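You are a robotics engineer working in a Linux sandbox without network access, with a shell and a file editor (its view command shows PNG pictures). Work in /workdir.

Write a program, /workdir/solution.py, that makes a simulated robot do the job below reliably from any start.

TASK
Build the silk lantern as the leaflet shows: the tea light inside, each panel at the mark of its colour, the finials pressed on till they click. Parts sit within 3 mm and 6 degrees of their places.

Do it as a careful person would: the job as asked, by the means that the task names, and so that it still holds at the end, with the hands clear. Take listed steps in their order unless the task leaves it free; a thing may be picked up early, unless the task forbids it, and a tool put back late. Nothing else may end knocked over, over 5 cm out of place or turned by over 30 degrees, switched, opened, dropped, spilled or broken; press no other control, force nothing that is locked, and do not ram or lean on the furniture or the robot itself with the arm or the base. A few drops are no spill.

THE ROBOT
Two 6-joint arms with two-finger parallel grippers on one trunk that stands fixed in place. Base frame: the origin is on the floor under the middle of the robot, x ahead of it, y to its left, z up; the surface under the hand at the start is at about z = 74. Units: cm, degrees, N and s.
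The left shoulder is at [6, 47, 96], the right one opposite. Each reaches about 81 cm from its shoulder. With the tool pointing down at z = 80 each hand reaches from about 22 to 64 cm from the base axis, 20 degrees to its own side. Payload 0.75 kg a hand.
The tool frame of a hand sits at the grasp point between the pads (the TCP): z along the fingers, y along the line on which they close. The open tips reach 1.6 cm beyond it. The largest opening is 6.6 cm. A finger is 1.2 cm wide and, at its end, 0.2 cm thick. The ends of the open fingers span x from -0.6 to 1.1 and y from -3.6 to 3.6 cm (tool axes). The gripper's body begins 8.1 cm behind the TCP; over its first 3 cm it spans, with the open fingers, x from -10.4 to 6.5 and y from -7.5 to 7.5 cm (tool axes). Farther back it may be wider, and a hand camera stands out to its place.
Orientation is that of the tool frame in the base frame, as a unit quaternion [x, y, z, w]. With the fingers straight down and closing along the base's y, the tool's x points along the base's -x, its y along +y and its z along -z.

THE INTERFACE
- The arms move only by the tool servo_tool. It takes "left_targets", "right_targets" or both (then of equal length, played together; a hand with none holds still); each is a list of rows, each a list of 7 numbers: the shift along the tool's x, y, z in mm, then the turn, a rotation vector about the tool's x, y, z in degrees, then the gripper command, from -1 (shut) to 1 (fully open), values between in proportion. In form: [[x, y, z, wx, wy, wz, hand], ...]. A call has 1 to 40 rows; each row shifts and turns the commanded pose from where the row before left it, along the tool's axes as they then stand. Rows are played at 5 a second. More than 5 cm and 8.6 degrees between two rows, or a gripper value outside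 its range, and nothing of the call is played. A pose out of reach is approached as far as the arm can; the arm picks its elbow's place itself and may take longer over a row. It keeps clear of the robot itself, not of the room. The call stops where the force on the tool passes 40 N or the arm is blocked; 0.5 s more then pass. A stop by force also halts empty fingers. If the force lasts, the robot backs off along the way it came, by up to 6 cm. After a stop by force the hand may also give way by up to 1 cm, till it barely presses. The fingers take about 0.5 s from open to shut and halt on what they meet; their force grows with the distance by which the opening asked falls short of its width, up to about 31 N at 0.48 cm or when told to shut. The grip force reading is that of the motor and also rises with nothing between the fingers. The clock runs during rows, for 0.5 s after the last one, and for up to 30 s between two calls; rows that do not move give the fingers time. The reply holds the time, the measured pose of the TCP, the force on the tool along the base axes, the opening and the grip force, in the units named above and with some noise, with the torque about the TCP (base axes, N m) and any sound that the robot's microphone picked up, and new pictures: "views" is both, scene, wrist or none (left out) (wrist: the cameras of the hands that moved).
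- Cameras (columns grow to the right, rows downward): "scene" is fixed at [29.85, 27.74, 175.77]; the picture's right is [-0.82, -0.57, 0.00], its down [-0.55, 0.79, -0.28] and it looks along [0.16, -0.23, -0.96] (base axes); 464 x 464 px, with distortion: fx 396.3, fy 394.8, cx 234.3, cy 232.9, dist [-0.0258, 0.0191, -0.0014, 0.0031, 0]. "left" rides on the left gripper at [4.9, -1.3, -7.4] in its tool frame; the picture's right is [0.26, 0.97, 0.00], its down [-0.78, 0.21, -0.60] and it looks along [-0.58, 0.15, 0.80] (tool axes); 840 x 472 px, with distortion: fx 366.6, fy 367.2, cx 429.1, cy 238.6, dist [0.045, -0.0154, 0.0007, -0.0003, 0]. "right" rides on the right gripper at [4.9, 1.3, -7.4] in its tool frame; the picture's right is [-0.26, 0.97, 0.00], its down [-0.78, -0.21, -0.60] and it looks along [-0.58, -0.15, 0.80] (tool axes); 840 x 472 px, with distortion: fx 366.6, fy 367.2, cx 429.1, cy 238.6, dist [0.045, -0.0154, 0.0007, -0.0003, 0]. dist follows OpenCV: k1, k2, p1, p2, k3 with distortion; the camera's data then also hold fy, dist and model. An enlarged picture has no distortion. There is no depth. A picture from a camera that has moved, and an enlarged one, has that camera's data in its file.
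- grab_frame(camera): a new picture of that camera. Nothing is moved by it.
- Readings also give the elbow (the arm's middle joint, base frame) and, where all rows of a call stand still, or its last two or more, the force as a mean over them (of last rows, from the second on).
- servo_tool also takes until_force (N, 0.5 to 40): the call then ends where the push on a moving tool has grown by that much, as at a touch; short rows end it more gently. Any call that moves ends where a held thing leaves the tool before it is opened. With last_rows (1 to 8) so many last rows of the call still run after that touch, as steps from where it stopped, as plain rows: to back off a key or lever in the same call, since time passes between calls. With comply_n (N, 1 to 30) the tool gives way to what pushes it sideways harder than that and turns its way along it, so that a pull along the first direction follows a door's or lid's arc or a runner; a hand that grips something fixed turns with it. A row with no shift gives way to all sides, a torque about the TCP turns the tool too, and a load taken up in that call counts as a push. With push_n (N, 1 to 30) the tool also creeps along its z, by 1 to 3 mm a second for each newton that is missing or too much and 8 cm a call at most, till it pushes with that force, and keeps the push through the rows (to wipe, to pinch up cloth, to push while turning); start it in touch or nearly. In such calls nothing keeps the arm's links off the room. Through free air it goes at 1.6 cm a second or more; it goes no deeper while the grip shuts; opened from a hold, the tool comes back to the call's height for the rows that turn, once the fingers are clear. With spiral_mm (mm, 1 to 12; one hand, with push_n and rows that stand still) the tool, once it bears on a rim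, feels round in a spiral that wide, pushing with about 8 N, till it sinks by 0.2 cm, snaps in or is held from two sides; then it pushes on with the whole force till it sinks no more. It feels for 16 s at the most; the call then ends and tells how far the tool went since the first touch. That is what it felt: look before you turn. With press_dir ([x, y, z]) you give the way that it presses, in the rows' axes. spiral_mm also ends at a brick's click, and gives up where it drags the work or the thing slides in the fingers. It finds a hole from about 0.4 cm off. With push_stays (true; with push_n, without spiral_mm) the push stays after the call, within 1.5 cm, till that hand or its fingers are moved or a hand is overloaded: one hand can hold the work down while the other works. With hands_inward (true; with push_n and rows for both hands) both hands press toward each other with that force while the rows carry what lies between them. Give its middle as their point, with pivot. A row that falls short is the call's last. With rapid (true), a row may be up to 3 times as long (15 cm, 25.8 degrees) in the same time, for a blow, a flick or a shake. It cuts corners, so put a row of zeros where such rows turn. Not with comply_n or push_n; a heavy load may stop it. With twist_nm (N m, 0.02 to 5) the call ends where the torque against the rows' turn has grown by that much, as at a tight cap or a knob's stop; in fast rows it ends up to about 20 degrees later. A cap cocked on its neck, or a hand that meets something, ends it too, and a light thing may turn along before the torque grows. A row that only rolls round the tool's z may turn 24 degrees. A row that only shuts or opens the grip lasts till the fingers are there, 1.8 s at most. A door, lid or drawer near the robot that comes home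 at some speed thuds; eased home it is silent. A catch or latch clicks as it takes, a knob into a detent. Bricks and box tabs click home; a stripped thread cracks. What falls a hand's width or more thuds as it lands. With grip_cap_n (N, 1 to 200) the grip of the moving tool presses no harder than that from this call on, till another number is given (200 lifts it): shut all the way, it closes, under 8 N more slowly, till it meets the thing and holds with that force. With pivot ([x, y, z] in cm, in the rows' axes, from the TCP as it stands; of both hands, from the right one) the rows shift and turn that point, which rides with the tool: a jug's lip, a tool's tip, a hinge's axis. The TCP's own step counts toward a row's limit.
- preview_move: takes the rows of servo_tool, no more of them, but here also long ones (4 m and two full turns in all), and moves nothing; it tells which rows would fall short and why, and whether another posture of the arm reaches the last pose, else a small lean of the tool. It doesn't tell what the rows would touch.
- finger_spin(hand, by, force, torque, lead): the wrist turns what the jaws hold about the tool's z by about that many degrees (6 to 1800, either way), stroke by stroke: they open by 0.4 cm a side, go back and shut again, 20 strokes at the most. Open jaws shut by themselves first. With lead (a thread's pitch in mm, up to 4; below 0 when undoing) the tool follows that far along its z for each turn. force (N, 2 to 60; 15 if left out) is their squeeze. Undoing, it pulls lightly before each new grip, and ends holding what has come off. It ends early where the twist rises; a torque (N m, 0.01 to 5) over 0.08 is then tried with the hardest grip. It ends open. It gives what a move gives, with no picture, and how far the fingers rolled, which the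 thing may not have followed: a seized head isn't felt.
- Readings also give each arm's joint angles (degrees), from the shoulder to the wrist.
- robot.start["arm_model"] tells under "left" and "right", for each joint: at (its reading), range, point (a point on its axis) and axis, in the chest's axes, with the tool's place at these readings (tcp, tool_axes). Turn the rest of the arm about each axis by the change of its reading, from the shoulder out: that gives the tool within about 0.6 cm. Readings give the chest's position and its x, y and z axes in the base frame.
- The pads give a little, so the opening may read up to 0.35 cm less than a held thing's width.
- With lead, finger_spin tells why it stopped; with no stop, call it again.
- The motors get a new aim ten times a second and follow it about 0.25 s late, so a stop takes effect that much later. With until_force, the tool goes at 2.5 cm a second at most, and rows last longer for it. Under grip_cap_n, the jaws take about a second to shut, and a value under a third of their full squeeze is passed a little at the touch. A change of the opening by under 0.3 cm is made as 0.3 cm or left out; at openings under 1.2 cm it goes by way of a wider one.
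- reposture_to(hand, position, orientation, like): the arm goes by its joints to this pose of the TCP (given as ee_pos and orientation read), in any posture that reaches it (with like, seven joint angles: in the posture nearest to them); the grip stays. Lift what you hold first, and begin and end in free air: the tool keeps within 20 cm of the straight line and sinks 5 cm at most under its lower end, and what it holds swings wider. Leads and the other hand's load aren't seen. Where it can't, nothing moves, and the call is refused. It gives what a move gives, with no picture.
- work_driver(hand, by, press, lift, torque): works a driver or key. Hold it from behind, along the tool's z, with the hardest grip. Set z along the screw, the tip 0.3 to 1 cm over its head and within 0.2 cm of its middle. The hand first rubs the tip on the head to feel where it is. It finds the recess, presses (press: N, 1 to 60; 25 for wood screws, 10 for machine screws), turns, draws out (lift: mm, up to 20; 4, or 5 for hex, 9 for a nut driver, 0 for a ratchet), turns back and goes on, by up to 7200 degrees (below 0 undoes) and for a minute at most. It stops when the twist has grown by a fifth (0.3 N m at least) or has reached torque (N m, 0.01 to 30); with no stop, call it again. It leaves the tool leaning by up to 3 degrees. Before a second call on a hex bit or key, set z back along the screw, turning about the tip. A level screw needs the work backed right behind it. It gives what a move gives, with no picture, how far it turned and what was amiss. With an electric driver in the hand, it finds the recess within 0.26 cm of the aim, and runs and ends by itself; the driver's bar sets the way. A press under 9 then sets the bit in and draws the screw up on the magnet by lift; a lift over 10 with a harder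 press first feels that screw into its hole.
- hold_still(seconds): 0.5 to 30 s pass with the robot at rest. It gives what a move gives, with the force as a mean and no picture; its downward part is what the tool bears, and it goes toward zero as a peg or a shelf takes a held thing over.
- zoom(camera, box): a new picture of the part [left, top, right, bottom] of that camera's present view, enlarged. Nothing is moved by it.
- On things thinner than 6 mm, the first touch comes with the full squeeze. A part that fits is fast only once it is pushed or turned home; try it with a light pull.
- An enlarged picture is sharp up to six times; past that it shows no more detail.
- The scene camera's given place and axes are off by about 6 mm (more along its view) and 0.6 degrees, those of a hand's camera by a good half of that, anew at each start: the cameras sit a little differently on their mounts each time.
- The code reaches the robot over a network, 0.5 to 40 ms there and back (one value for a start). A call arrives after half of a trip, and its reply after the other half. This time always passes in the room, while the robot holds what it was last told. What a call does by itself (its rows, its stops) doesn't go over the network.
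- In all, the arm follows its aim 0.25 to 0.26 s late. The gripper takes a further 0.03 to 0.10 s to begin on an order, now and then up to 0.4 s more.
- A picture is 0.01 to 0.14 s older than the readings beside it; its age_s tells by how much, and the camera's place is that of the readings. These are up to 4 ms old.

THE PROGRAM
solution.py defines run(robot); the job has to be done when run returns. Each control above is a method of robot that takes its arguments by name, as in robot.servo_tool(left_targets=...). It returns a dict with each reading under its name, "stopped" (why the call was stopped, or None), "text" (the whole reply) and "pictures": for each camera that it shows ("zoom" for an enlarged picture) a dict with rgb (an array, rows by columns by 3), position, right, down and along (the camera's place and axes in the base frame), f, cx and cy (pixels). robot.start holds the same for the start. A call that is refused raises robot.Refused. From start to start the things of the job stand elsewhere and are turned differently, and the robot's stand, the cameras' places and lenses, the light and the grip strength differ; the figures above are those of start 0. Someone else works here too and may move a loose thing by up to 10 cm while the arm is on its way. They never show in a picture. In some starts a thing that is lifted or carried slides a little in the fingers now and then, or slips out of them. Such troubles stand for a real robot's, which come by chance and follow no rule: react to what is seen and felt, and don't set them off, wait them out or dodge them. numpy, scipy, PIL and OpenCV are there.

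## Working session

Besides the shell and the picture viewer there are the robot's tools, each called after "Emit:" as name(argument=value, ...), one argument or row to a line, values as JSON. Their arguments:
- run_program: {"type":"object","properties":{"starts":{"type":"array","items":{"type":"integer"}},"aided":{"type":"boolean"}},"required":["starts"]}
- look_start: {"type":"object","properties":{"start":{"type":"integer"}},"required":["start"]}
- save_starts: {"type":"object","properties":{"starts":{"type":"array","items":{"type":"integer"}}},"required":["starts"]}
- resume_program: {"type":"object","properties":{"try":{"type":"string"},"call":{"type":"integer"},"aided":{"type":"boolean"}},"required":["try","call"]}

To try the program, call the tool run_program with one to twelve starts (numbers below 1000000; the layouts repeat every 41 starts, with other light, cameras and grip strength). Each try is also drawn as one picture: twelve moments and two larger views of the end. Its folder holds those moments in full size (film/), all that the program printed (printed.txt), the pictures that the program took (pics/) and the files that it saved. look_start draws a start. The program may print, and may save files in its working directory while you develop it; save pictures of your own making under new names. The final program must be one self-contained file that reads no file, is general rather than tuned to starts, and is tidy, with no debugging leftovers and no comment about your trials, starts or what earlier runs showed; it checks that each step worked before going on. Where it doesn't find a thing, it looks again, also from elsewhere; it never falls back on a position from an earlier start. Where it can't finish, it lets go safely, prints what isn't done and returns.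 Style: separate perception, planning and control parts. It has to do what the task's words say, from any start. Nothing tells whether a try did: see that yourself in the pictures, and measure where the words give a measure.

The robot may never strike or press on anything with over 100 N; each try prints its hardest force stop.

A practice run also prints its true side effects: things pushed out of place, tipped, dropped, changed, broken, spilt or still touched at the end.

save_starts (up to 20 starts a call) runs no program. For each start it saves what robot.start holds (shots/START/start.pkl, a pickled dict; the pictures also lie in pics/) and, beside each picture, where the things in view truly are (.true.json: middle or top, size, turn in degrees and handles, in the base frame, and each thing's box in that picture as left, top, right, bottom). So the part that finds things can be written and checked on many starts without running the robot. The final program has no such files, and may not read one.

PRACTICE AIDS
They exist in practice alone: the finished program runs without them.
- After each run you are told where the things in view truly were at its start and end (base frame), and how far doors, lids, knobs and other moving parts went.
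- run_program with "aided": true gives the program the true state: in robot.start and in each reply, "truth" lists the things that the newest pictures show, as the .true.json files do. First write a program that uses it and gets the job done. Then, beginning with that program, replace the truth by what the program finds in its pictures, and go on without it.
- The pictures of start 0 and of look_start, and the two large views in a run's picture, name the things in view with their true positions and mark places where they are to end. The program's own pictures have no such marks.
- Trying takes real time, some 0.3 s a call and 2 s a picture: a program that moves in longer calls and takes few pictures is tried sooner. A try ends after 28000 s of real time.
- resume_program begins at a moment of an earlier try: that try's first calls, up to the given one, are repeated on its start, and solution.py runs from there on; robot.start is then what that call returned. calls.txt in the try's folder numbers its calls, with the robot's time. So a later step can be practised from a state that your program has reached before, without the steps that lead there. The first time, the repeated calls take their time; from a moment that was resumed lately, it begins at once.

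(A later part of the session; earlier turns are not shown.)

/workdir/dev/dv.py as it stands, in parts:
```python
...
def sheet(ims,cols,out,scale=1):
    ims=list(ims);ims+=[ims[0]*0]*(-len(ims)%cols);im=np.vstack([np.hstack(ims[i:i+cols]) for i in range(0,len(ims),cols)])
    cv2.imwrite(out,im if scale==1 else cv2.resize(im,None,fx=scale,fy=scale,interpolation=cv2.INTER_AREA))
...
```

View /workdir/runs/052_start7230/film.png

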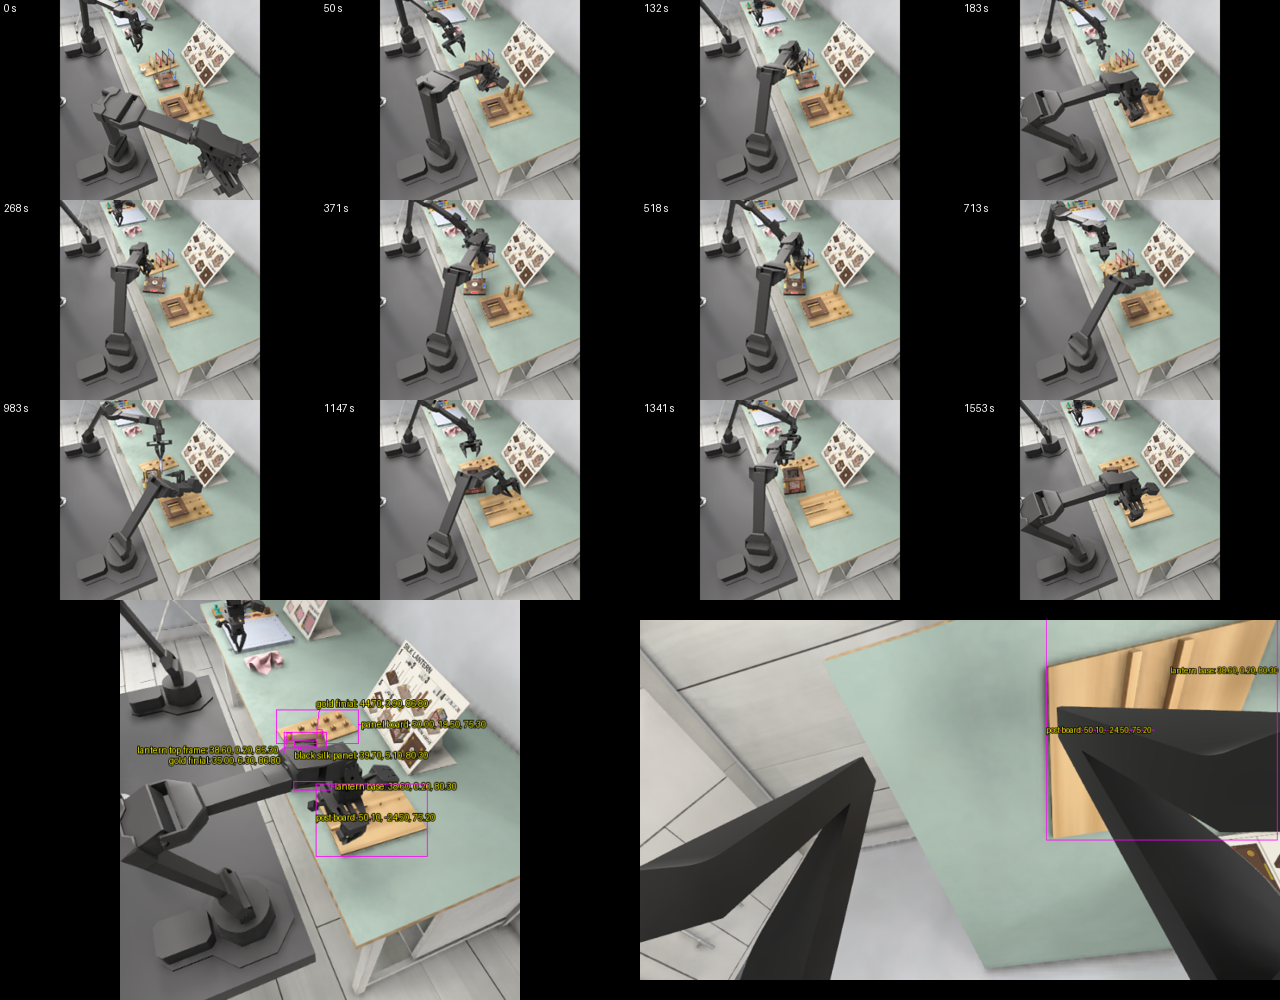

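```bash
cd /workdir && cat > dev/ends.py <<'E'
import sys,glob,os,json,cv2,numpy as np
runs=sorted(sum([glob.glob(p) for p in sys.argv[1:]],[]))
tiles=[]
for r in runs:
    pics=sorted(glob.glob(r+'/pics/*.png'),key=lambda p:int(os.path.basename(p).split('_')[0]))[-2:]
    for p in pics:
        im=cv2.imread(p)
        hsv=cv2.cvtColor(im,cv2.COLOR_BGR2HSV)
        im=cv2.resize(im,None,fx=.5,fy=.5,interpolation=cv2.INTER_AREA)
        cv2.putText(im,r[-4:]+' '+os.path.basename(p)[:-4],(4,14),0,.5,(0,0,255),1)
        tiles.append(im)
while len(tiles)%4:tiles.append(0*tiles[0])
cv2.imwrite('tmp/sheet.png',np.vstack([np.hstack(tiles[i:i+4]) for i in range(0,len(tiles),4)]))
E
python dev/ends.py 'runs/052_*'; cat runs/052_start7230/pics/995_right.json | head -c 600
```

```text
{"position": [30.66, 0.71, 94.82], "right": [-0.737, 0.6659, 0.1154], "down": [0.4348, 0.3364, 0.8353], "along": [0.5174, 0.6659, -0.5375], "f": 366.6, "cx": 429.1, "cy": 238.6, "fy": 367.2, "dist": [0.045, -0.0154, 0.0007, -0.0003, 0], "model": "radial", "age_s": 0.026}
```

View /workdir/tmp/sheet.png

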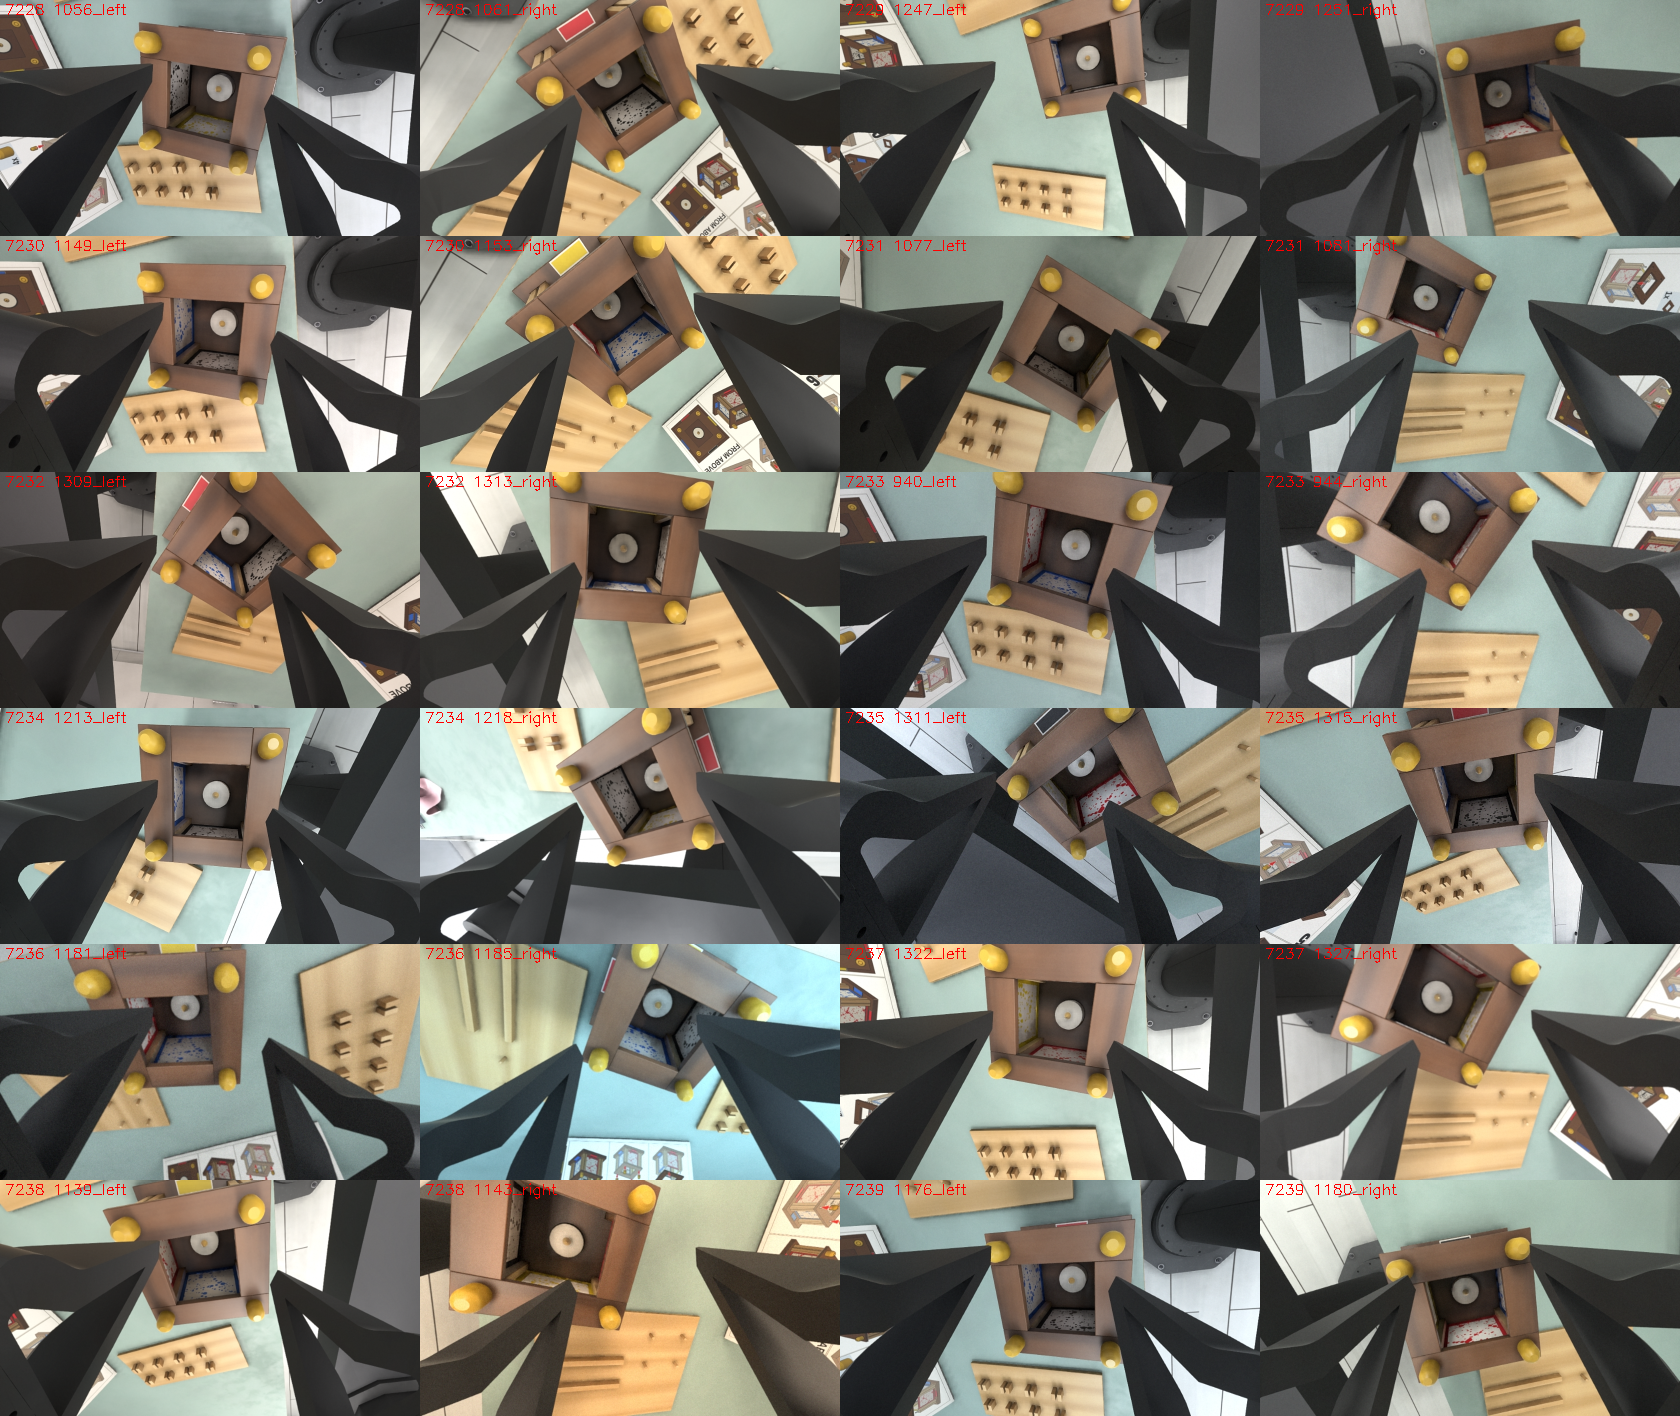

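Emit:
run_program(
  starts=[7240,7241,7242,7243,7244,7245,7246,7247,7248,7249,7250,7251],
)

```text
start 7240: the program ran to its end; ended at 2165 s after 1534 calls; force stops 0; side effects: none; picture: runs/053_start7240/film.png
truly, at the start (base frame, cm): lantern base middle [54.5, 9.4, 80.3], turned -137.0 degrees; grooved post middle [54.5, -8.0, 79.5], turned -90.0 degrees; grooved post middle [61.0, -8.0, 79.5], turned -90.0 degrees; grooved post middle [54.5, -14.0, 79.5], turned -90.0 degrees; grooved post middle [61.0, -14.0, 79.5], turned -90.0 degrees; battery tea light middle [35.0, 32.8, 76.5], turned 114.0 degrees; red silk panel middle [50.4, 32.7, 79.3], turned -107.0 degrees; blue silk panel middle [60.9, 29.5, 79.3], turned -107.0 degrees; black silk panel middle [55.7, 31.1, 79.3], turned -107.0 degrees; yellow silk panel middle [45.2, 34.3, 79.3], turned -107.0 degrees; lantern top frame middle [43.2, -15.5, 76.4], turned -90.0 degrees; gold finial middle [55.0, -19.7, 75.8], turned 90.0 degrees; gold finial middle [63.4, -21.3, 75.8], turned -166.0 degrees; gold finial middle [54.4, -28.9, 74.9], turned 177.0 degrees; gold finial middle [62.9, -28.7, 74.9], turned -160.0 degrees; panel board middle [50.6, 32.7, 75.3], turned -107.0 degrees
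truly, at the end (base frame, cm): lantern base middle [37.4, 3.8, 80.3], turned -180.0 degrees; grooved post middle [42.4, -1.2, 80.1], turned 1.0 degrees; grooved post middle [32.4, -1.2, 80.1], turned 1.0 degrees; grooved post middle [42.3, 8.9, 80.1], turned -178.0 degrees; grooved post middle [32.3, 8.8, 80.1], turned 3.0 degrees; battery tea light middle [37.4, 3.9, 77.1], turned -129.0 degrees; red silk panel middle [37.3, 8.8, 80.3], turned -180.0 degrees; blue silk panel middle [32.4, 3.8, 80.3], turned -90.0 degrees; black silk panel middle [37.3, -1.2, 80.3], turned -180.0 degrees; yellow silk panel middle [42.3, 3.8, 80.3], turned 91.0 degrees; lantern top frame middle [37.3, 3.8, 85.3], turned 0.0 degrees; gold finial middle [42.3, 8.9, 86.8], turned 164.0 degrees; gold finial middle [42.4, -1.1, 86.8], turned -151.0 degrees; gold finial middle [32.3, 8.8, 86.8], turned -52.0 degrees; gold finial middle [32.4, -1.2, 86.8], turned 49.0 degrees; panel board middle [50.0, 32.9, 75.3], turned -108.0 degrees
Trouble: the part has met something
The lantern is built.

start 7241: the program ran to its end; ended at 1565 s after 1011 calls; force stops 0; side effects: none; picture: runs/053_start7241/film.png
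truly, at the start (base frame, cm): lantern base middle [48.4, 12.1, 80.3], turned 97.0 degrees; grooved post middle [46.6, -4.4, 79.5], turned -96.0 degrees; grooved post middle [53.0, -5.2, 79.5], turned -96.0 degrees; grooved post middle [45.9, -10.4, 79.5], turned -96.0 degrees; grooved post middle [52.4, -11.1, 79.5], turned -96.0 degrees; battery tea light middle [28.4, 33.6, 76.7], turned -125.0 degrees; red silk panel middle [40.9, 31.8, 79.3], turned -88.0 degrees; blue silk panel middle [51.9, 32.2, 79.3], turned -88.0 degrees; black silk panel middle [46.4, 32.0, 79.3], turned -88.0 degrees; yellow silk panel middle [35.4, 31.7, 79.3], turned -88.0 degrees; lantern top frame middle [34.5, -10.6, 76.4], turned -96.0 degrees; gold finial middle [45.8, -16.1, 75.8], turned 84.0 degrees; gold finial middle [51.5, -16.8, 75.8], turned 84.0 degrees; gold finial middle [45.2, -21.1, 75.8], turned 84.0 degrees; gold finial middle [50.6, -19.9, 75.8], turned -174.0 degrees; panel board middle [41.1, 31.9, 75.3], turned -88.0 degrees
truly, at the end (base frame, cm): lantern base middle [28.7, 11.3, 80.3], turned 144.0 degrees; grooved post middle [35.7, 12.4, 80.1], turned -126.0 degrees; grooved post middle [21.7, 10.2, 80.1], turned -126.0 degrees; grooved post middle [27.6, 18.3, 80.2], turned -36.0 degrees; grooved post middle [29.8, 4.3, 80.2], turned -35.0 degrees; battery tea light middle [28.7, 11.3, 77.1], turned 38.0 degrees; red silk panel middle [31.7, 15.4, 80.3], turned 144.0 degrees; blue silk panel middle [24.6, 14.2, 80.3], turned -126.0 degrees; black silk panel middle [25.7, 7.2, 80.3], turned 144.0 degrees; yellow silk panel middle [32.7, 8.3, 80.3], turned 54.0 degrees; lantern top frame middle [28.8, 11.3, 85.3], turned 144.0 degrees; gold finial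 middle [27.6, 18.3, 86.8], turned 84.0 degrees; gold finial middle [21.7, 10.2, 86.8], turned 103.0 degrees; gold finial middle [35.7, 12.4, 86.8], turned -176.0 degrees; gold finial middle [29.8, 4.3, 86.8], turned -129.0 degrees; panel board middle [40.8, 31.9, 75.3], turned -88.0 degrees
Trouble: the blue panel is not where it was
The lantern is built.

start 7242: the program ran to its end; ended at 1505 s after 1021 calls; force stops 0; side effects: none; picture: runs/053_start7242/film.png
truly, at the start (base frame, cm): lantern base middle [38.3, 1.7, 80.3], turned 103.0 degrees; grooved post middle [45.4, -18.2, 79.5], turned -95.0 degrees; grooved post middle [51.9, -18.8, 79.5], turned -95.0 degrees; grooved post middle [44.8, -24.2, 79.5], turned -95.0 degrees; grooved post middle [51.3, -24.8, 79.5], turned -95.0 degrees; battery tea light middle [29.3, 15.9, 76.7], turned 26.0 degrees; red silk panel middle [39.8, 21.1, 79.3], turned -86.0 degrees; blue silk panel middle [50.8, 21.9, 79.3], turned -86.0 degrees; black silk panel middle [45.3, 21.5, 79.3], turned -86.0 degrees; yellow silk panel middle [34.3, 20.7, 79.3], turned -86.0 degrees; lantern top frame middle [33.5, -24.6, 76.4], turned -95.0 degrees; gold finial middle [42.4, -31.1, 75.8], turned 108.0 degrees; gold finial middle [50.6, -30.4, 75.8], turned 85.0 degrees; gold finial middle [46.2, -35.5, 75.8], turned 125.0 degrees; gold finial middle [51.1, -34.2, 75.8], turned 158.0 degrees; post board middle [40.2, -25.2, 75.2], turned -95.0 degrees
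truly, at the end (base frame, cm): lantern base middle [28.9, -0.7, 80.3], turned 80.0 degrees; grooved post middle [34.8, 3.3, 80.1], turned -100.0 degrees; grooved post middle [23.2, -4.8, 80.1], turned 169.0 degrees; grooved post middle [33.0, -6.5, 80.1], turned 80.0 degrees; battery tea light middle [28.9, -0.7, 77.1], turned 43.0 degrees; red silk panel middle [33.9, -1.6, 80.3], turned -100.0 degrees; blue silk panel middle [29.8, 4.3, 80.3], turned -10.0 degrees; yellow silk panel middle [28.0, -5.6, 80.3], turned 170.0 degrees; lantern top frame middle [29.0, -0.7, 85.3], turned 170.0 degrees; gold finial middle [34.7, 3.4, 86.8], turned -113.0 degrees; gold finial middle [33.0, -6.5, 86.8], turned 119.0 degrees; gold finial middle [24.9, 5.1, 86.8], turned -106.0 degrees; gold finial middle [23.1, -4.7, 86.8], turned 63.0 degrees; post board middle [40.2, -25.3, 75.2], turned -95.0 degrees; panel board middle [39.9, 21.1, 75.3], turned -86.0 degrees
Trouble: the finial is not where it was
The lantern is built.

start 7243: the program ran to its end; ended at 1598 s after 1134 calls; force stops 1, the hardest at 40 N; side effects: none; picture: runs/053_start7243/film.png
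truly, at the start (base frame, cm): lantern base middle [54.3, 10.8, 80.3], turned -77.0 degrees; grooved post middle [55.8, -7.8, 79.5], turned -101.0 degrees; grooved post middle [62.2, -9.1, 79.5], turned -101.0 degrees; grooved post middle [54.6, -13.7, 79.5], turned -101.0 degrees; grooved post middle [61.0, -15.0, 79.5], turned -101.0 degrees; battery tea light middle [34.7, 36.9, 76.3], turned 99.0 degrees; red silk panel middle [51.4, 33.1, 79.3], turned -78.0 degrees; blue silk panel middle [62.2, 35.5, 79.3], turned -78.0 degrees; black silk panel middle [56.8, 34.3, 79.3], turned -78.0 degrees; yellow silk panel middle [46.1, 31.9, 79.3], turned -78.0 degrees; lantern top frame middle [43.2, -13.0, 76.4], turned -101.0 degrees; gold finial middle [54.0, -19.4, 75.8], turned 79.0 degrees; gold finial middle [58.6, -18.6, 75.8], turned 151.0 degrees; gold finial middle [52.6, -22.8, 75.8], turned 12.0 degrees; gold finial middle [60.2, -27.7, 75.8], turned -86.0 degrees; panel board middle [51.6, 33.1, 75.3], turned -78.0 degrees
truly, at the end (base frame, cm): lantern base middle [38.5, 8.8, 80.3], turned -99.0 degrees; grooved post middle [34.2, 14.5, 80.1], turned -98.0 degrees; grooved post middle [32.7, 4.6, 80.2], turned -99.0 degrees; grooved post middle [44.1, 13.0, 80.2], turned -9.0 degrees; grooved post middle [42.6, 3.1, 80.1], turned -8.0 degrees; battery tea light middle [38.4, 8.8, 77.1], turned -97.0 degrees; black silk panel middle [43.3, 8.1, 80.3], turned -99.0 degrees; yellow silk panel middle [39.2, 13.8, 80.3], turned 172.0 degrees; lantern top frame middle [38.4, 8.8, 85.3], turned -99.0 degrees; gold finial middle [34.3, 14.5, 86.8], turned 37.0 degrees; gold finial middle [32.8, 4.6, 86.8], turned -173.0 degrees; gold finial middle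 [44.1, 13.0, 86.8], turned 82.0 degrees; gold finial middle [42.6, 3.1, 86.8], turned -38.0 degrees; panel board middle [51.5, 33.1, 75.3], turned -78.0 degrees; post board middle [49.9, -14.3, 75.2], turned -101.0 degrees
The lantern is built.

start 7244: the program ran to its end; ended at 1422 s after 1013 calls; force stops 0; side effects: none; picture: runs/053_start7244/film.png
truly, at the start (base frame, cm): lantern base middle [41.3, 1.6, 80.3], turned 132.0 degrees; grooved post middle [46.0, -16.9, 79.5], turned -89.0 degrees; grooved post middle [52.5, -16.7, 79.5], turned -89.0 degrees; grooved post middle [46.2, -22.9, 79.5], turned -89.0 degrees; grooved post middle [52.7, -22.7, 79.5], turned -89.0 degrees; battery tea light middle [27.9, 23.6, 76.7], turned -123.0 degrees; red silk panel middle [41.0, 22.4, 79.3], turned -89.0 degrees; blue silk panel middle [52.0, 22.7, 79.3], turned -89.0 degrees; black silk panel middle [46.5, 22.6, 79.3], turned -89.0 degrees; yellow silk panel middle [35.5, 22.3, 79.3], turned -89.0 degrees; lantern top frame middle [34.9, -24.6, 76.4], turned -89.0 degrees; gold finial middle [46.8, -28.6, 75.8], turned 91.0 degrees; gold finial middle [51.2, -28.1, 75.8], turned -32.0 degrees; gold finial middle [47.1, -37.8, 75.0], turned -135.0 degrees; gold finial middle [52.7, -33.4, 75.8], turned 91.0 degrees; post board middle [41.7, -24.5, 75.2], turned -89.0 degrees
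truly, at the end (base frame, cm): lantern base middle [28.0, 2.9, 80.3], turned 172.0 degrees; grooved post middle [32.3, -2.7, 80.1], turned -98.0 degrees; grooved post middle [22.3, -1.4, 80.1], turned 82.0 degrees; grooved post middle [33.6, 7.2, 80.1], turned -99.0 degrees; grooved post middle [23.7, 8.6, 80.1], turned -97.0 degrees; battery tea light middle [28.0, 2.9, 77.1], turned -141.0 degrees; red silk panel middle [28.7, 7.9, 80.3], turned -8.0 degrees; black silk panel middle [27.3, -2.0, 80.3], turned -7.0 degrees; yellow silk panel middle [33.0, 2.3, 80.3], turned -98.0 degrees; lantern top frame middle [28.0, 2.9, 85.3], turned 82.0 degrees; gold finial middle [33.6, 7.2, 86.8], turned -140.0 degrees; gold finial middle [32.3, -2.7, 86.8], turned 38.0 degrees; gold finial middle [22.4, -1.4, 86.8], turned -6.0 degrees; gold finial middle [23.7, 8.6, 86.8], turned -171.0 degrees; post board middle [41.7, -24.5, 75.2], turned -89.0 degrees; panel board middle [41.1, 22.4, 75.3], turned -89.0 degrees
Trouble: no clear way
The lantern is built.

start 7245: the program ran to its end; ended at 1561 s after 1086 calls; force stops 0; side effects: none; picture: runs/053_start7245/film.png
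truly, at the start (base frame, cm): lantern base middle [47.0, 9.4, 80.3], turned -119.0 degrees; grooved post middle [44.5, -8.0, 79.5], turned -90.0 degrees; grooved post middle [51.0, -8.0, 79.5], turned -90.0 degrees; grooved post middle [44.5, -14.0, 79.5], turned -90.0 degrees; grooved post middle [51.0, -14.0, 79.5], turned -90.0 degrees; battery tea light middle [27.8, 39.5, 76.4], turned 167.0 degrees; red silk panel middle [41.2, 30.9, 79.3], turned -89.0 degrees; blue silk panel middle [52.2, 31.0, 79.3], turned -89.0 degrees; black silk panel middle [46.7, 31.0, 79.3], turned -89.0 degrees; yellow silk panel middle [35.7, 30.8, 79.3], turned -89.0 degrees; lantern top frame middle [33.2, -15.5, 76.4], turned -90.0 degrees; gold finial middle [42.7, -18.3, 75.8], turned -79.0 degrees; gold finial middle [47.7, -21.2, 75.8], turned 140.0 degrees; gold finial middle [39.7, -28.9, 74.9], turned 21.0 degrees; gold finial middle [48.4, -24.8, 75.8], turned -91.0 degrees; panel board middle [41.4, 30.9, 75.3], turned -89.0 degrees
truly, at the end (base frame, cm): lantern base middle [29.6, 4.0, 80.3], turned 175.0 degrees; grooved post middle [25.1, 9.5, 80.1], turned -96.0 degrees; grooved post middle [24.2, -0.5, 80.1], turned -95.0 degrees; grooved post middle [35.1, 8.5, 80.1], turned -95.0 degrees; grooved post middle [34.1, -1.4, 80.1], turned -5.0 degrees; battery tea light middle [29.6, 4.1, 77.1], turned 169.0 degrees; red silk panel middle [30.0, 9.0, 80.3], turned 175.0 degrees; black silk panel middle [29.2, -0.9, 80.3], turned 174.0 degrees; yellow silk panel middle [34.6, 3.5, 80.3], turned 85.0 degrees; lantern top frame middle [29.6, 4.0, 85.3], turned 174.0 degrees; gold finial middle [34.1, -1.4, 86.8], turned -59.0 degrees; gold finial middle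 [25.1, 9.5, 86.8], turned 130.0 degrees; gold finial middle [24.2, -0.5, 86.8], turned -69.0 degrees; gold finial middle [35.0, 8.6, 86.8], turned -130.0 degrees; panel board middle [41.3, 30.9, 75.3], turned -89.0 degrees; post board middle [40.0, -15.6, 75.2], turned -90.0 degrees
Trouble: the finial is not where it was
The lantern is built.

start 7246: the program ran to its end; ended at 1596 s after 1184 calls; force stops 0; side effects: none; picture: runs/053_start7246/film.png
truly, at the start (base frame, cm): lantern base middle [45.3, -1.3, 80.3], turned 123.0 degrees; grooved post middle [49.5, -18.0, 79.5], turned -90.0 degrees; grooved post middle [56.0, -18.0, 79.5], turned -90.0 degrees; grooved post middle [49.5, -24.0, 79.5], turned -90.0 degrees; grooved post middle [56.0, -24.0, 79.5], turned -90.0 degrees; battery tea light middle [31.8, 36.3, 75.9], turned -91.0 degrees; red silk panel middle [46.4, 19.5, 79.3], turned -96.0 degrees; blue silk panel middle [57.3, 18.4, 79.3], turned -96.0 degrees; black silk panel middle [51.9, 18.9, 79.3], turned -96.0 degrees; yellow silk panel middle [40.9, 20.1, 79.3], turned -96.0 degrees; lantern top frame middle [38.2, -25.5, 76.4], turned -90.0 degrees; gold finial middle [50.4, -27.4, 75.8], turned -172.0 degrees; gold finial middle [58.5, -28.6, 75.8], turned -82.0 degrees; gold finial middle [50.0, -34.7, 75.8], turned 90.0 degrees; gold finial middle [60.1, -37.7, 75.0], turned -5.0 degrees; panel board middle [46.5, 19.5, 75.3], turned -96.0 degrees
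truly, at the end (base frame, cm): lantern base middle [32.8, 3.2, 80.3], turned 98.0 degrees; grooved post middle [27.1, 7.4, 80.1], turned 8.0 degrees; grooved post middle [28.5, -2.4, 80.1], turned 7.0 degrees; grooved post middle [37.0, 8.9, 80.1], turned -81.0 degrees; grooved post middle [38.4, -1.0, 80.1], turned -172.0 degrees; battery tea light middle [32.8, 3.2, 77.1], turned 131.0 degrees; red silk panel middle [37.7, 3.9, 80.3], turned -82.0 degrees; blue silk panel middle [32.0, 8.1, 80.3], turned 8.0 degrees; black silk panel middle [27.8, 2.5, 80.3], turned -81.0 degrees; yellow silk panel middle [33.5, -1.8, 80.3], turned 9.0 degrees; lantern top frame middle [32.8, 3.2, 85.3], turned -172.0 degrees; gold finial middle [38.4, -1.0, 86.8], turned 177.0 degrees; gold finial middle [27.1, 7.4, 86.8], turned -45.0 degrees; gold finial middle [37.0, 8.9, 86.8], turned -171.0 degrees; gold finial middle [28.5, -2.5, 86.8], turned 40.0 degrees; post board middle [44.6, -25.5, 75.2], turned -90.0 degrees
The lantern is built.

start 7247: the program ran to its end; ended at 1733 s after 1143 calls; force stops 0; side effects: none; picture: runs/053_start7247/film.png
truly, at the start (base frame, cm): lantern base middle [47.5, 11.3, 80.3], turned 92.0 degrees; grooved post middle [47.2, -2.8, 79.5], turned -92.0 degrees; grooved post middle [53.7, -3.0, 79.5], turned -92.0 degrees; grooved post middle [47.0, -8.8, 79.5], turned -92.0 degrees; grooved post middle [53.5, -9.0, 79.5], turned -92.0 degrees; battery tea light middle [33.5, 31.9, 76.7], turned -20.0 degrees; red silk panel middle [46.8, 32.8, 79.3], turned -79.0 degrees; blue silk panel middle [57.6, 34.9, 79.3], turned -79.0 degrees; black silk panel middle [52.2, 33.9, 79.3], turned -79.0 degrees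; yellow silk panel middle [41.4, 31.8, 79.3], turned -79.0 degrees; lantern top frame middle [35.6, -9.9, 76.4], turned -92.0 degrees; gold finial middle [47.3, -14.5, 75.8], turned 88.0 degrees; gold finial middle [53.1, -14.7, 75.8], turned 88.0 degrees; gold finial middle [47.7, -26.8, 75.0], turned -21.0 degrees; gold finial middle [54.8, -26.9, 75.0], turned 50.0 degrees; panel board middle [47.0, 32.9, 75.3], turned -79.0 degrees
truly, at the end (base frame, cm): lantern base middle [35.8, 13.3, 80.3], turned 119.0 degrees; grooved post middle [37.7, 20.0, 80.2], turned 30.0 degrees; grooved post middle [33.8, 6.5, 80.2], turned -61.0 degrees; grooved post middle [42.6, 11.4, 80.1], turned -151.0 degrees; grooved post middle [29.0, 15.2, 80.1], turned 29.0 degrees; battery tea light middle [35.8, 13.3, 77.1], turned 61.0 degrees; red silk panel middle [40.1, 15.7, 80.3], turned 120.0 degrees; blue silk panel middle [33.3, 17.6, 80.3], turned -151.0 degrees; lantern top frame middle [35.8, 13.3, 85.3], turned -151.0 degrees; gold finial middle [42.6, 11.3, 86.8], turned 180.0 degrees; gold finial middle [33.9, 6.4, 86.8], turned 130.0 degrees; gold finial middle [37.7, 20.1, 86.8], turned 115.0 degrees; gold finial middle [29.0, 15.2, 86.8], turned 146.0 degrees; panel board middle [46.9, 32.9, 75.3], turned -79.0 degrees
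The lantern is built.

start 7248: the program ran to its end; ended at 1329 s after 853 calls; force stops 0; side effects: none; picture: runs/053_start7248/film.png
truly, at the start (base frame, cm): lantern base middle [37.9, 9.9, 80.3], turned 83.0 degrees; grooved post middle [47.7, -8.5, 79.5], turned -86.0 degrees; grooved post middle [54.2, -8.1, 79.5], turned -86.0 degrees; grooved post middle [48.1, -14.5, 79.5], turned -86.0 degrees; grooved post middle [54.6, -14.1, 79.5], turned -86.0 degrees; battery tea light middle [34.1, 25.2, 76.7], turned 5.0 degrees; red silk panel middle [46.0, 29.6, 79.3], turned -83.0 degrees; blue silk panel middle [57.0, 30.9, 79.3], turned -83.0 degrees; black silk panel middle [51.5, 30.3, 79.3], turned -83.0 degrees; yellow silk panel middle [40.6, 29.0, 79.3], turned -83.0 degrees; lantern top frame middle [37.0, -16.8, 76.4], turned -86.0 degrees; gold finial middle [49.0, -20.2, 75.8], turned 94.0 degrees; gold finial middle [54.8, -19.8, 75.8], turned 94.0 degrees; gold finial middle [49.4, -25.2, 75.8], turned 94.0 degrees; gold finial middle [59.7, -31.7, 75.0], turned 85.0 degrees; panel board middle [46.2, 29.7, 75.3], turned -83.0 degrees
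truly, at the end (base frame, cm): lantern base middle [33.5, 3.6, 80.3], turned 88.0 degrees; grooved post middle [38.6, 8.4, 80.1], turned -2.0 degrees; grooved post middle [28.3, -1.2, 80.1], turned -92.0 degrees; grooved post middle [28.6, 8.8, 80.2], turned -92.0 degrees; grooved post middle [38.3, -1.6, 80.1], turned -2.0 degrees; battery tea light middle [33.5, 3.6, 77.1], turned 151.0 degrees; red silk panel middle [38.5, 3.4, 80.3], turned 88.0 degrees; blue silk panel middle [33.7, 8.5, 80.3], turned -2.0 degrees; yellow silk panel middle [33.2, -1.4, 80.3], turned -2.0 degrees; lantern top frame middle [33.5, 3.5, 85.3], turned 178.0 degrees; gold finial middle [28.7, 8.7, 86.8], turned -168.0 degrees; gold finial middle [38.3, -1.6, 86.8], turned 124.0 degrees; gold finial middle [38.7, 8.4, 86.8], turned -167.0 degrees; gold finial middle [28.3, -1.2, 86.8], turned 157.0 degrees; panel board middle [45.1, 29.5, 75.3], turned -83.0 degrees; post board middle [43.7, -16.4, 75.2], turned -86.0 degrees
The lantern is built.

start 7249: the program ran to its end; ended at 1733 s after 1113 calls; force stops 0; side effects: none; picture: runs/053_start7249/film.png
truly, at the start (base frame, cm): lantern base middle [48.1, -3.1, 80.3], turned -73.0 degrees; grooved post middle [53.3, -20.1, 79.5], turned -94.0 degrees; grooved post middle [59.8, -20.6, 79.5], turned -94.0 degrees; grooved post middle [52.9, -26.1, 79.5], turned -94.0 degrees; grooved post middle [59.4, -26.6, 79.5], turned -94.0 degrees; battery tea light middle [38.6, 15.8, 76.7], turned -152.0 degrees; red silk panel middle [51.0, 17.1, 79.3], turned -98.0 degrees; blue silk panel middle [61.9, 15.6, 79.3], turned -98.0 degrees; black silk panel middle [56.5, 16.4, 79.3], turned -98.0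 degrees; yellow silk panel middle [45.6, 17.9, 79.3], turned -98.0 degrees; lantern top frame middle [41.5, -26.8, 76.4], turned -94.0 degrees; gold finial middle [53.9, -34.3, 75.8], turned -57.0 degrees; gold finial middle [60.4, -32.4, 75.8], turned -17.0 degrees; gold finial middle [46.2, -42.7, 75.0], turned -85.0 degrees; gold finial middle [61.4, -41.3, 74.9], turned -158.0 degrees; post board middle [48.3, -27.3, 75.2], turned -94.0 degrees
truly, at the end (base frame, cm): lantern base middle [38.7, 1.2, 80.3], turned -101.0 degrees; grooved post middle [42.7, -4.7, 80.1], turned -11.0 degrees; grooved post middle [32.9, -2.8, 80.2], turned -101.0 degrees; grooved post middle [44.5, 5.2, 80.2], turned -100.0 degrees; battery tea light middle [38.7, 1.2, 77.1], turned -31.0 degrees; blue silk panel middle [37.9, -3.8, 80.3], turned -11.0 degrees; black silk panel middle [43.7, 0.2, 80.3], turned -100.0 degrees; yellow silk panel middle [39.5, 6.1, 80.3], turned -10.0 degrees; lantern top frame middle [38.7, 1.1, 85.3], turned 169.0 degrees; gold finial middle [34.7, 7.0, 86.8], turned 48.0 degrees; gold finial middle [42.7, -4.6, 86.8], turned 26.0 degrees; gold finial middle [44.5, 5.2, 86.8], turned -114.0 degrees; gold finial middle [32.9, -2.8, 86.8], turned 3.0 degrees; post board middle [48.3, -27.3, 75.2], turned -94.0 degrees; panel board middle [50.8, 17.2, 75.3], turned -98.0 degrees
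Trouble: the black panel is not where it was
The lantern is built.

start 7250: the program ran to its end; ended at 1653 s after 1048 calls; force stops 0; side effects: none; picture: runs/053_start7250/film.png
truly, at the start (base frame, cm): lantern base middle [44.1, 1.9, 80.3], turned -174.0 degrees; grooved post middle [53.8, -19.5, 79.5], turned -86.0 degrees; grooved post middle [60.3, -19.1, 79.5], turned -86.0 degrees; grooved post middle [54.1, -25.5, 79.5], turned -86.0 degrees; grooved post middle [60.6, -25.1, 79.5], turned -86.0 degrees; battery tea light middle [35.2, 20.7, 76.4], turned -127.0 degrees; red silk panel middle [51.2, 26.0, 79.3], turned -100.0 degrees; blue silk panel middle [62.1, 24.1, 79.3], turned -100.0 degrees; black silk panel middle [56.7, 25.0, 79.3], turned -100.0 degrees; yellow silk panel middle [45.8, 26.9, 79.3], turned -100.0 degrees; lantern top frame middle [43.0, -27.7, 76.4], turned -86.0 degrees; gold finial middle [55.0, -31.2, 75.8], turned 94.0 degrees; gold finial middle [60.8, -30.8, 75.8], turned 94.0 degrees; gold finial middle [55.3, -36.2, 75.8], turned 94.0 degrees; gold finial middle [61.1, -35.8, 75.8], turned 94.0 degrees; panel board middle [51.4, 25.9, 75.3], turned -100.0 degrees
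truly, at the end (base frame, cm): lantern base middle [35.9, 3.5, 80.3], turned 165.0 degrees; grooved post middle [39.5, -2.6, 80.1], turned -105.0 degrees; grooved post middle [42.0, 7.1, 80.1], turned -105.0 degrees; grooved post middle [29.8, -0.1, 80.1], turned -15.0 degrees; battery tea light middle [36.0, 3.5, 77.1], turned -54.0 degrees; red silk panel middle [37.1, 8.4, 80.3], turned -15.0 degrees; black silk panel middle [34.7, -1.3, 80.3], turned -14.0 degrees; yellow silk panel middle [40.8, 2.2, 80.3], turned 76.0 degrees; lantern top frame middle [35.9, 3.5, 85.3], turned 165.0 degrees; gold finial middle [32.3, 9.6, 86.8], turned 113.0 degrees; gold finial middle [39.5, -2.6, 86.8], turned 34.0 degrees; gold finial middle [42.0, 7.1, 86.8], turned 68.0 degrees; gold finial middle [29.8, -0.1, 86.8], turned 131.0 degrees; post board middle [49.8, -27.3, 75.2], turned -86.0 degrees; panel board middle [51.4, 26.0, 75.3], turned -99.0 degrees
Trouble: the base lies otherwise than it seemed
Trouble: the black panel is not where it was
The lantern is built.

start 7251: the program ran to its end; ended at 1592 s after 1077 calls; force stops 0; side effects: none; picture: runs/053_start7251/film.png
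truly, at the start (base frame, cm): lantern base middle [43.6, -1.8, 80.3], turned -168.0 degrees; grooved post middle [46.4, -21.8, 79.5], turned -96.0 degrees; grooved post middle [52.8, -22.4, 79.5], turned -96.0 degrees; grooved post middle [45.8, -27.7, 79.5], turned -96.0 degrees; grooved post middle [52.2, -28.4, 79.5], turned -96.0 degrees; battery tea light middle [29.2, 24.0, 76.7], turned -120.0 degrees; red silk panel middle [40.6, 19.5, 79.3], turned -86.0 degrees; blue silk panel middle [51.6, 20.3, 79.3], turned -86.0 degrees; black silk panel middle [46.1, 19.9, 79.3], turned -86.0 degrees; yellow silk panel middle [35.1, 19.1, 79.3], turned -86.0 degrees; lantern top frame middle [34.4, -28.1, 76.4], turned -96.0 degrees; gold finial middle [43.6, -34.4, 75.8], turned -28.0 degrees; gold finial middle [51.5, -34.0, 75.8], turned 84.0 degrees; gold finial middle [48.7, -43.3, 75.0], turned -155.0 degrees; gold finial middle [53.5, -38.8, 75.8], turned 170.0 degrees; panel board middle [40.7, 19.5, 75.3], turned -86.0 degrees
truly, at the end (base frame, cm): lantern base middle [29.5, 0.1, 80.3], turned 158.0 degrees; grooved post middle [32.3, -6.3, 80.1], turned -113.0 degrees; grooved post middle [23.0, -2.6, 80.1], turned 158.0 degrees; grooved post middle [36.0, 2.9, 80.1], turned -112.0 degrees; grooved post middle [26.8, 6.7, 80.1], turned -113.0 degrees; battery tea light middle [29.5, 0.2, 77.1], turned 30.0 degrees; red silk panel middle [31.3, 4.8, 80.3], turned -22.0 degrees; black silk panel middle [27.6, -4.5, 80.3], turned -22.0 degrees; yellow silk panel middle [34.2, -1.7, 80.3], turned -112.0 degrees; lantern top frame middle [29.5, 0.2, 85.3], turned 158.0 degrees; gold finial middle [36.0, 2.9, 86.8], turned -106.0 degrees; gold finial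 middle [26.8, 6.6, 86.8], turned 176.0 degrees; gold finial middle [23.0, -2.6, 86.8], turned 83.0 degrees; gold finial middle [32.3, -6.4, 86.8], turned -63.0 degrees; post board middle [41.1, -28.8, 75.2], turned -96.0 degrees; panel board middle [40.6, 19.5, 75.3], turned -86.0 degrees
The lantern is built.
```

```bash
cd /workdir && python dev/ends.py 'runs/053_*'
```

```text
(no output)
```

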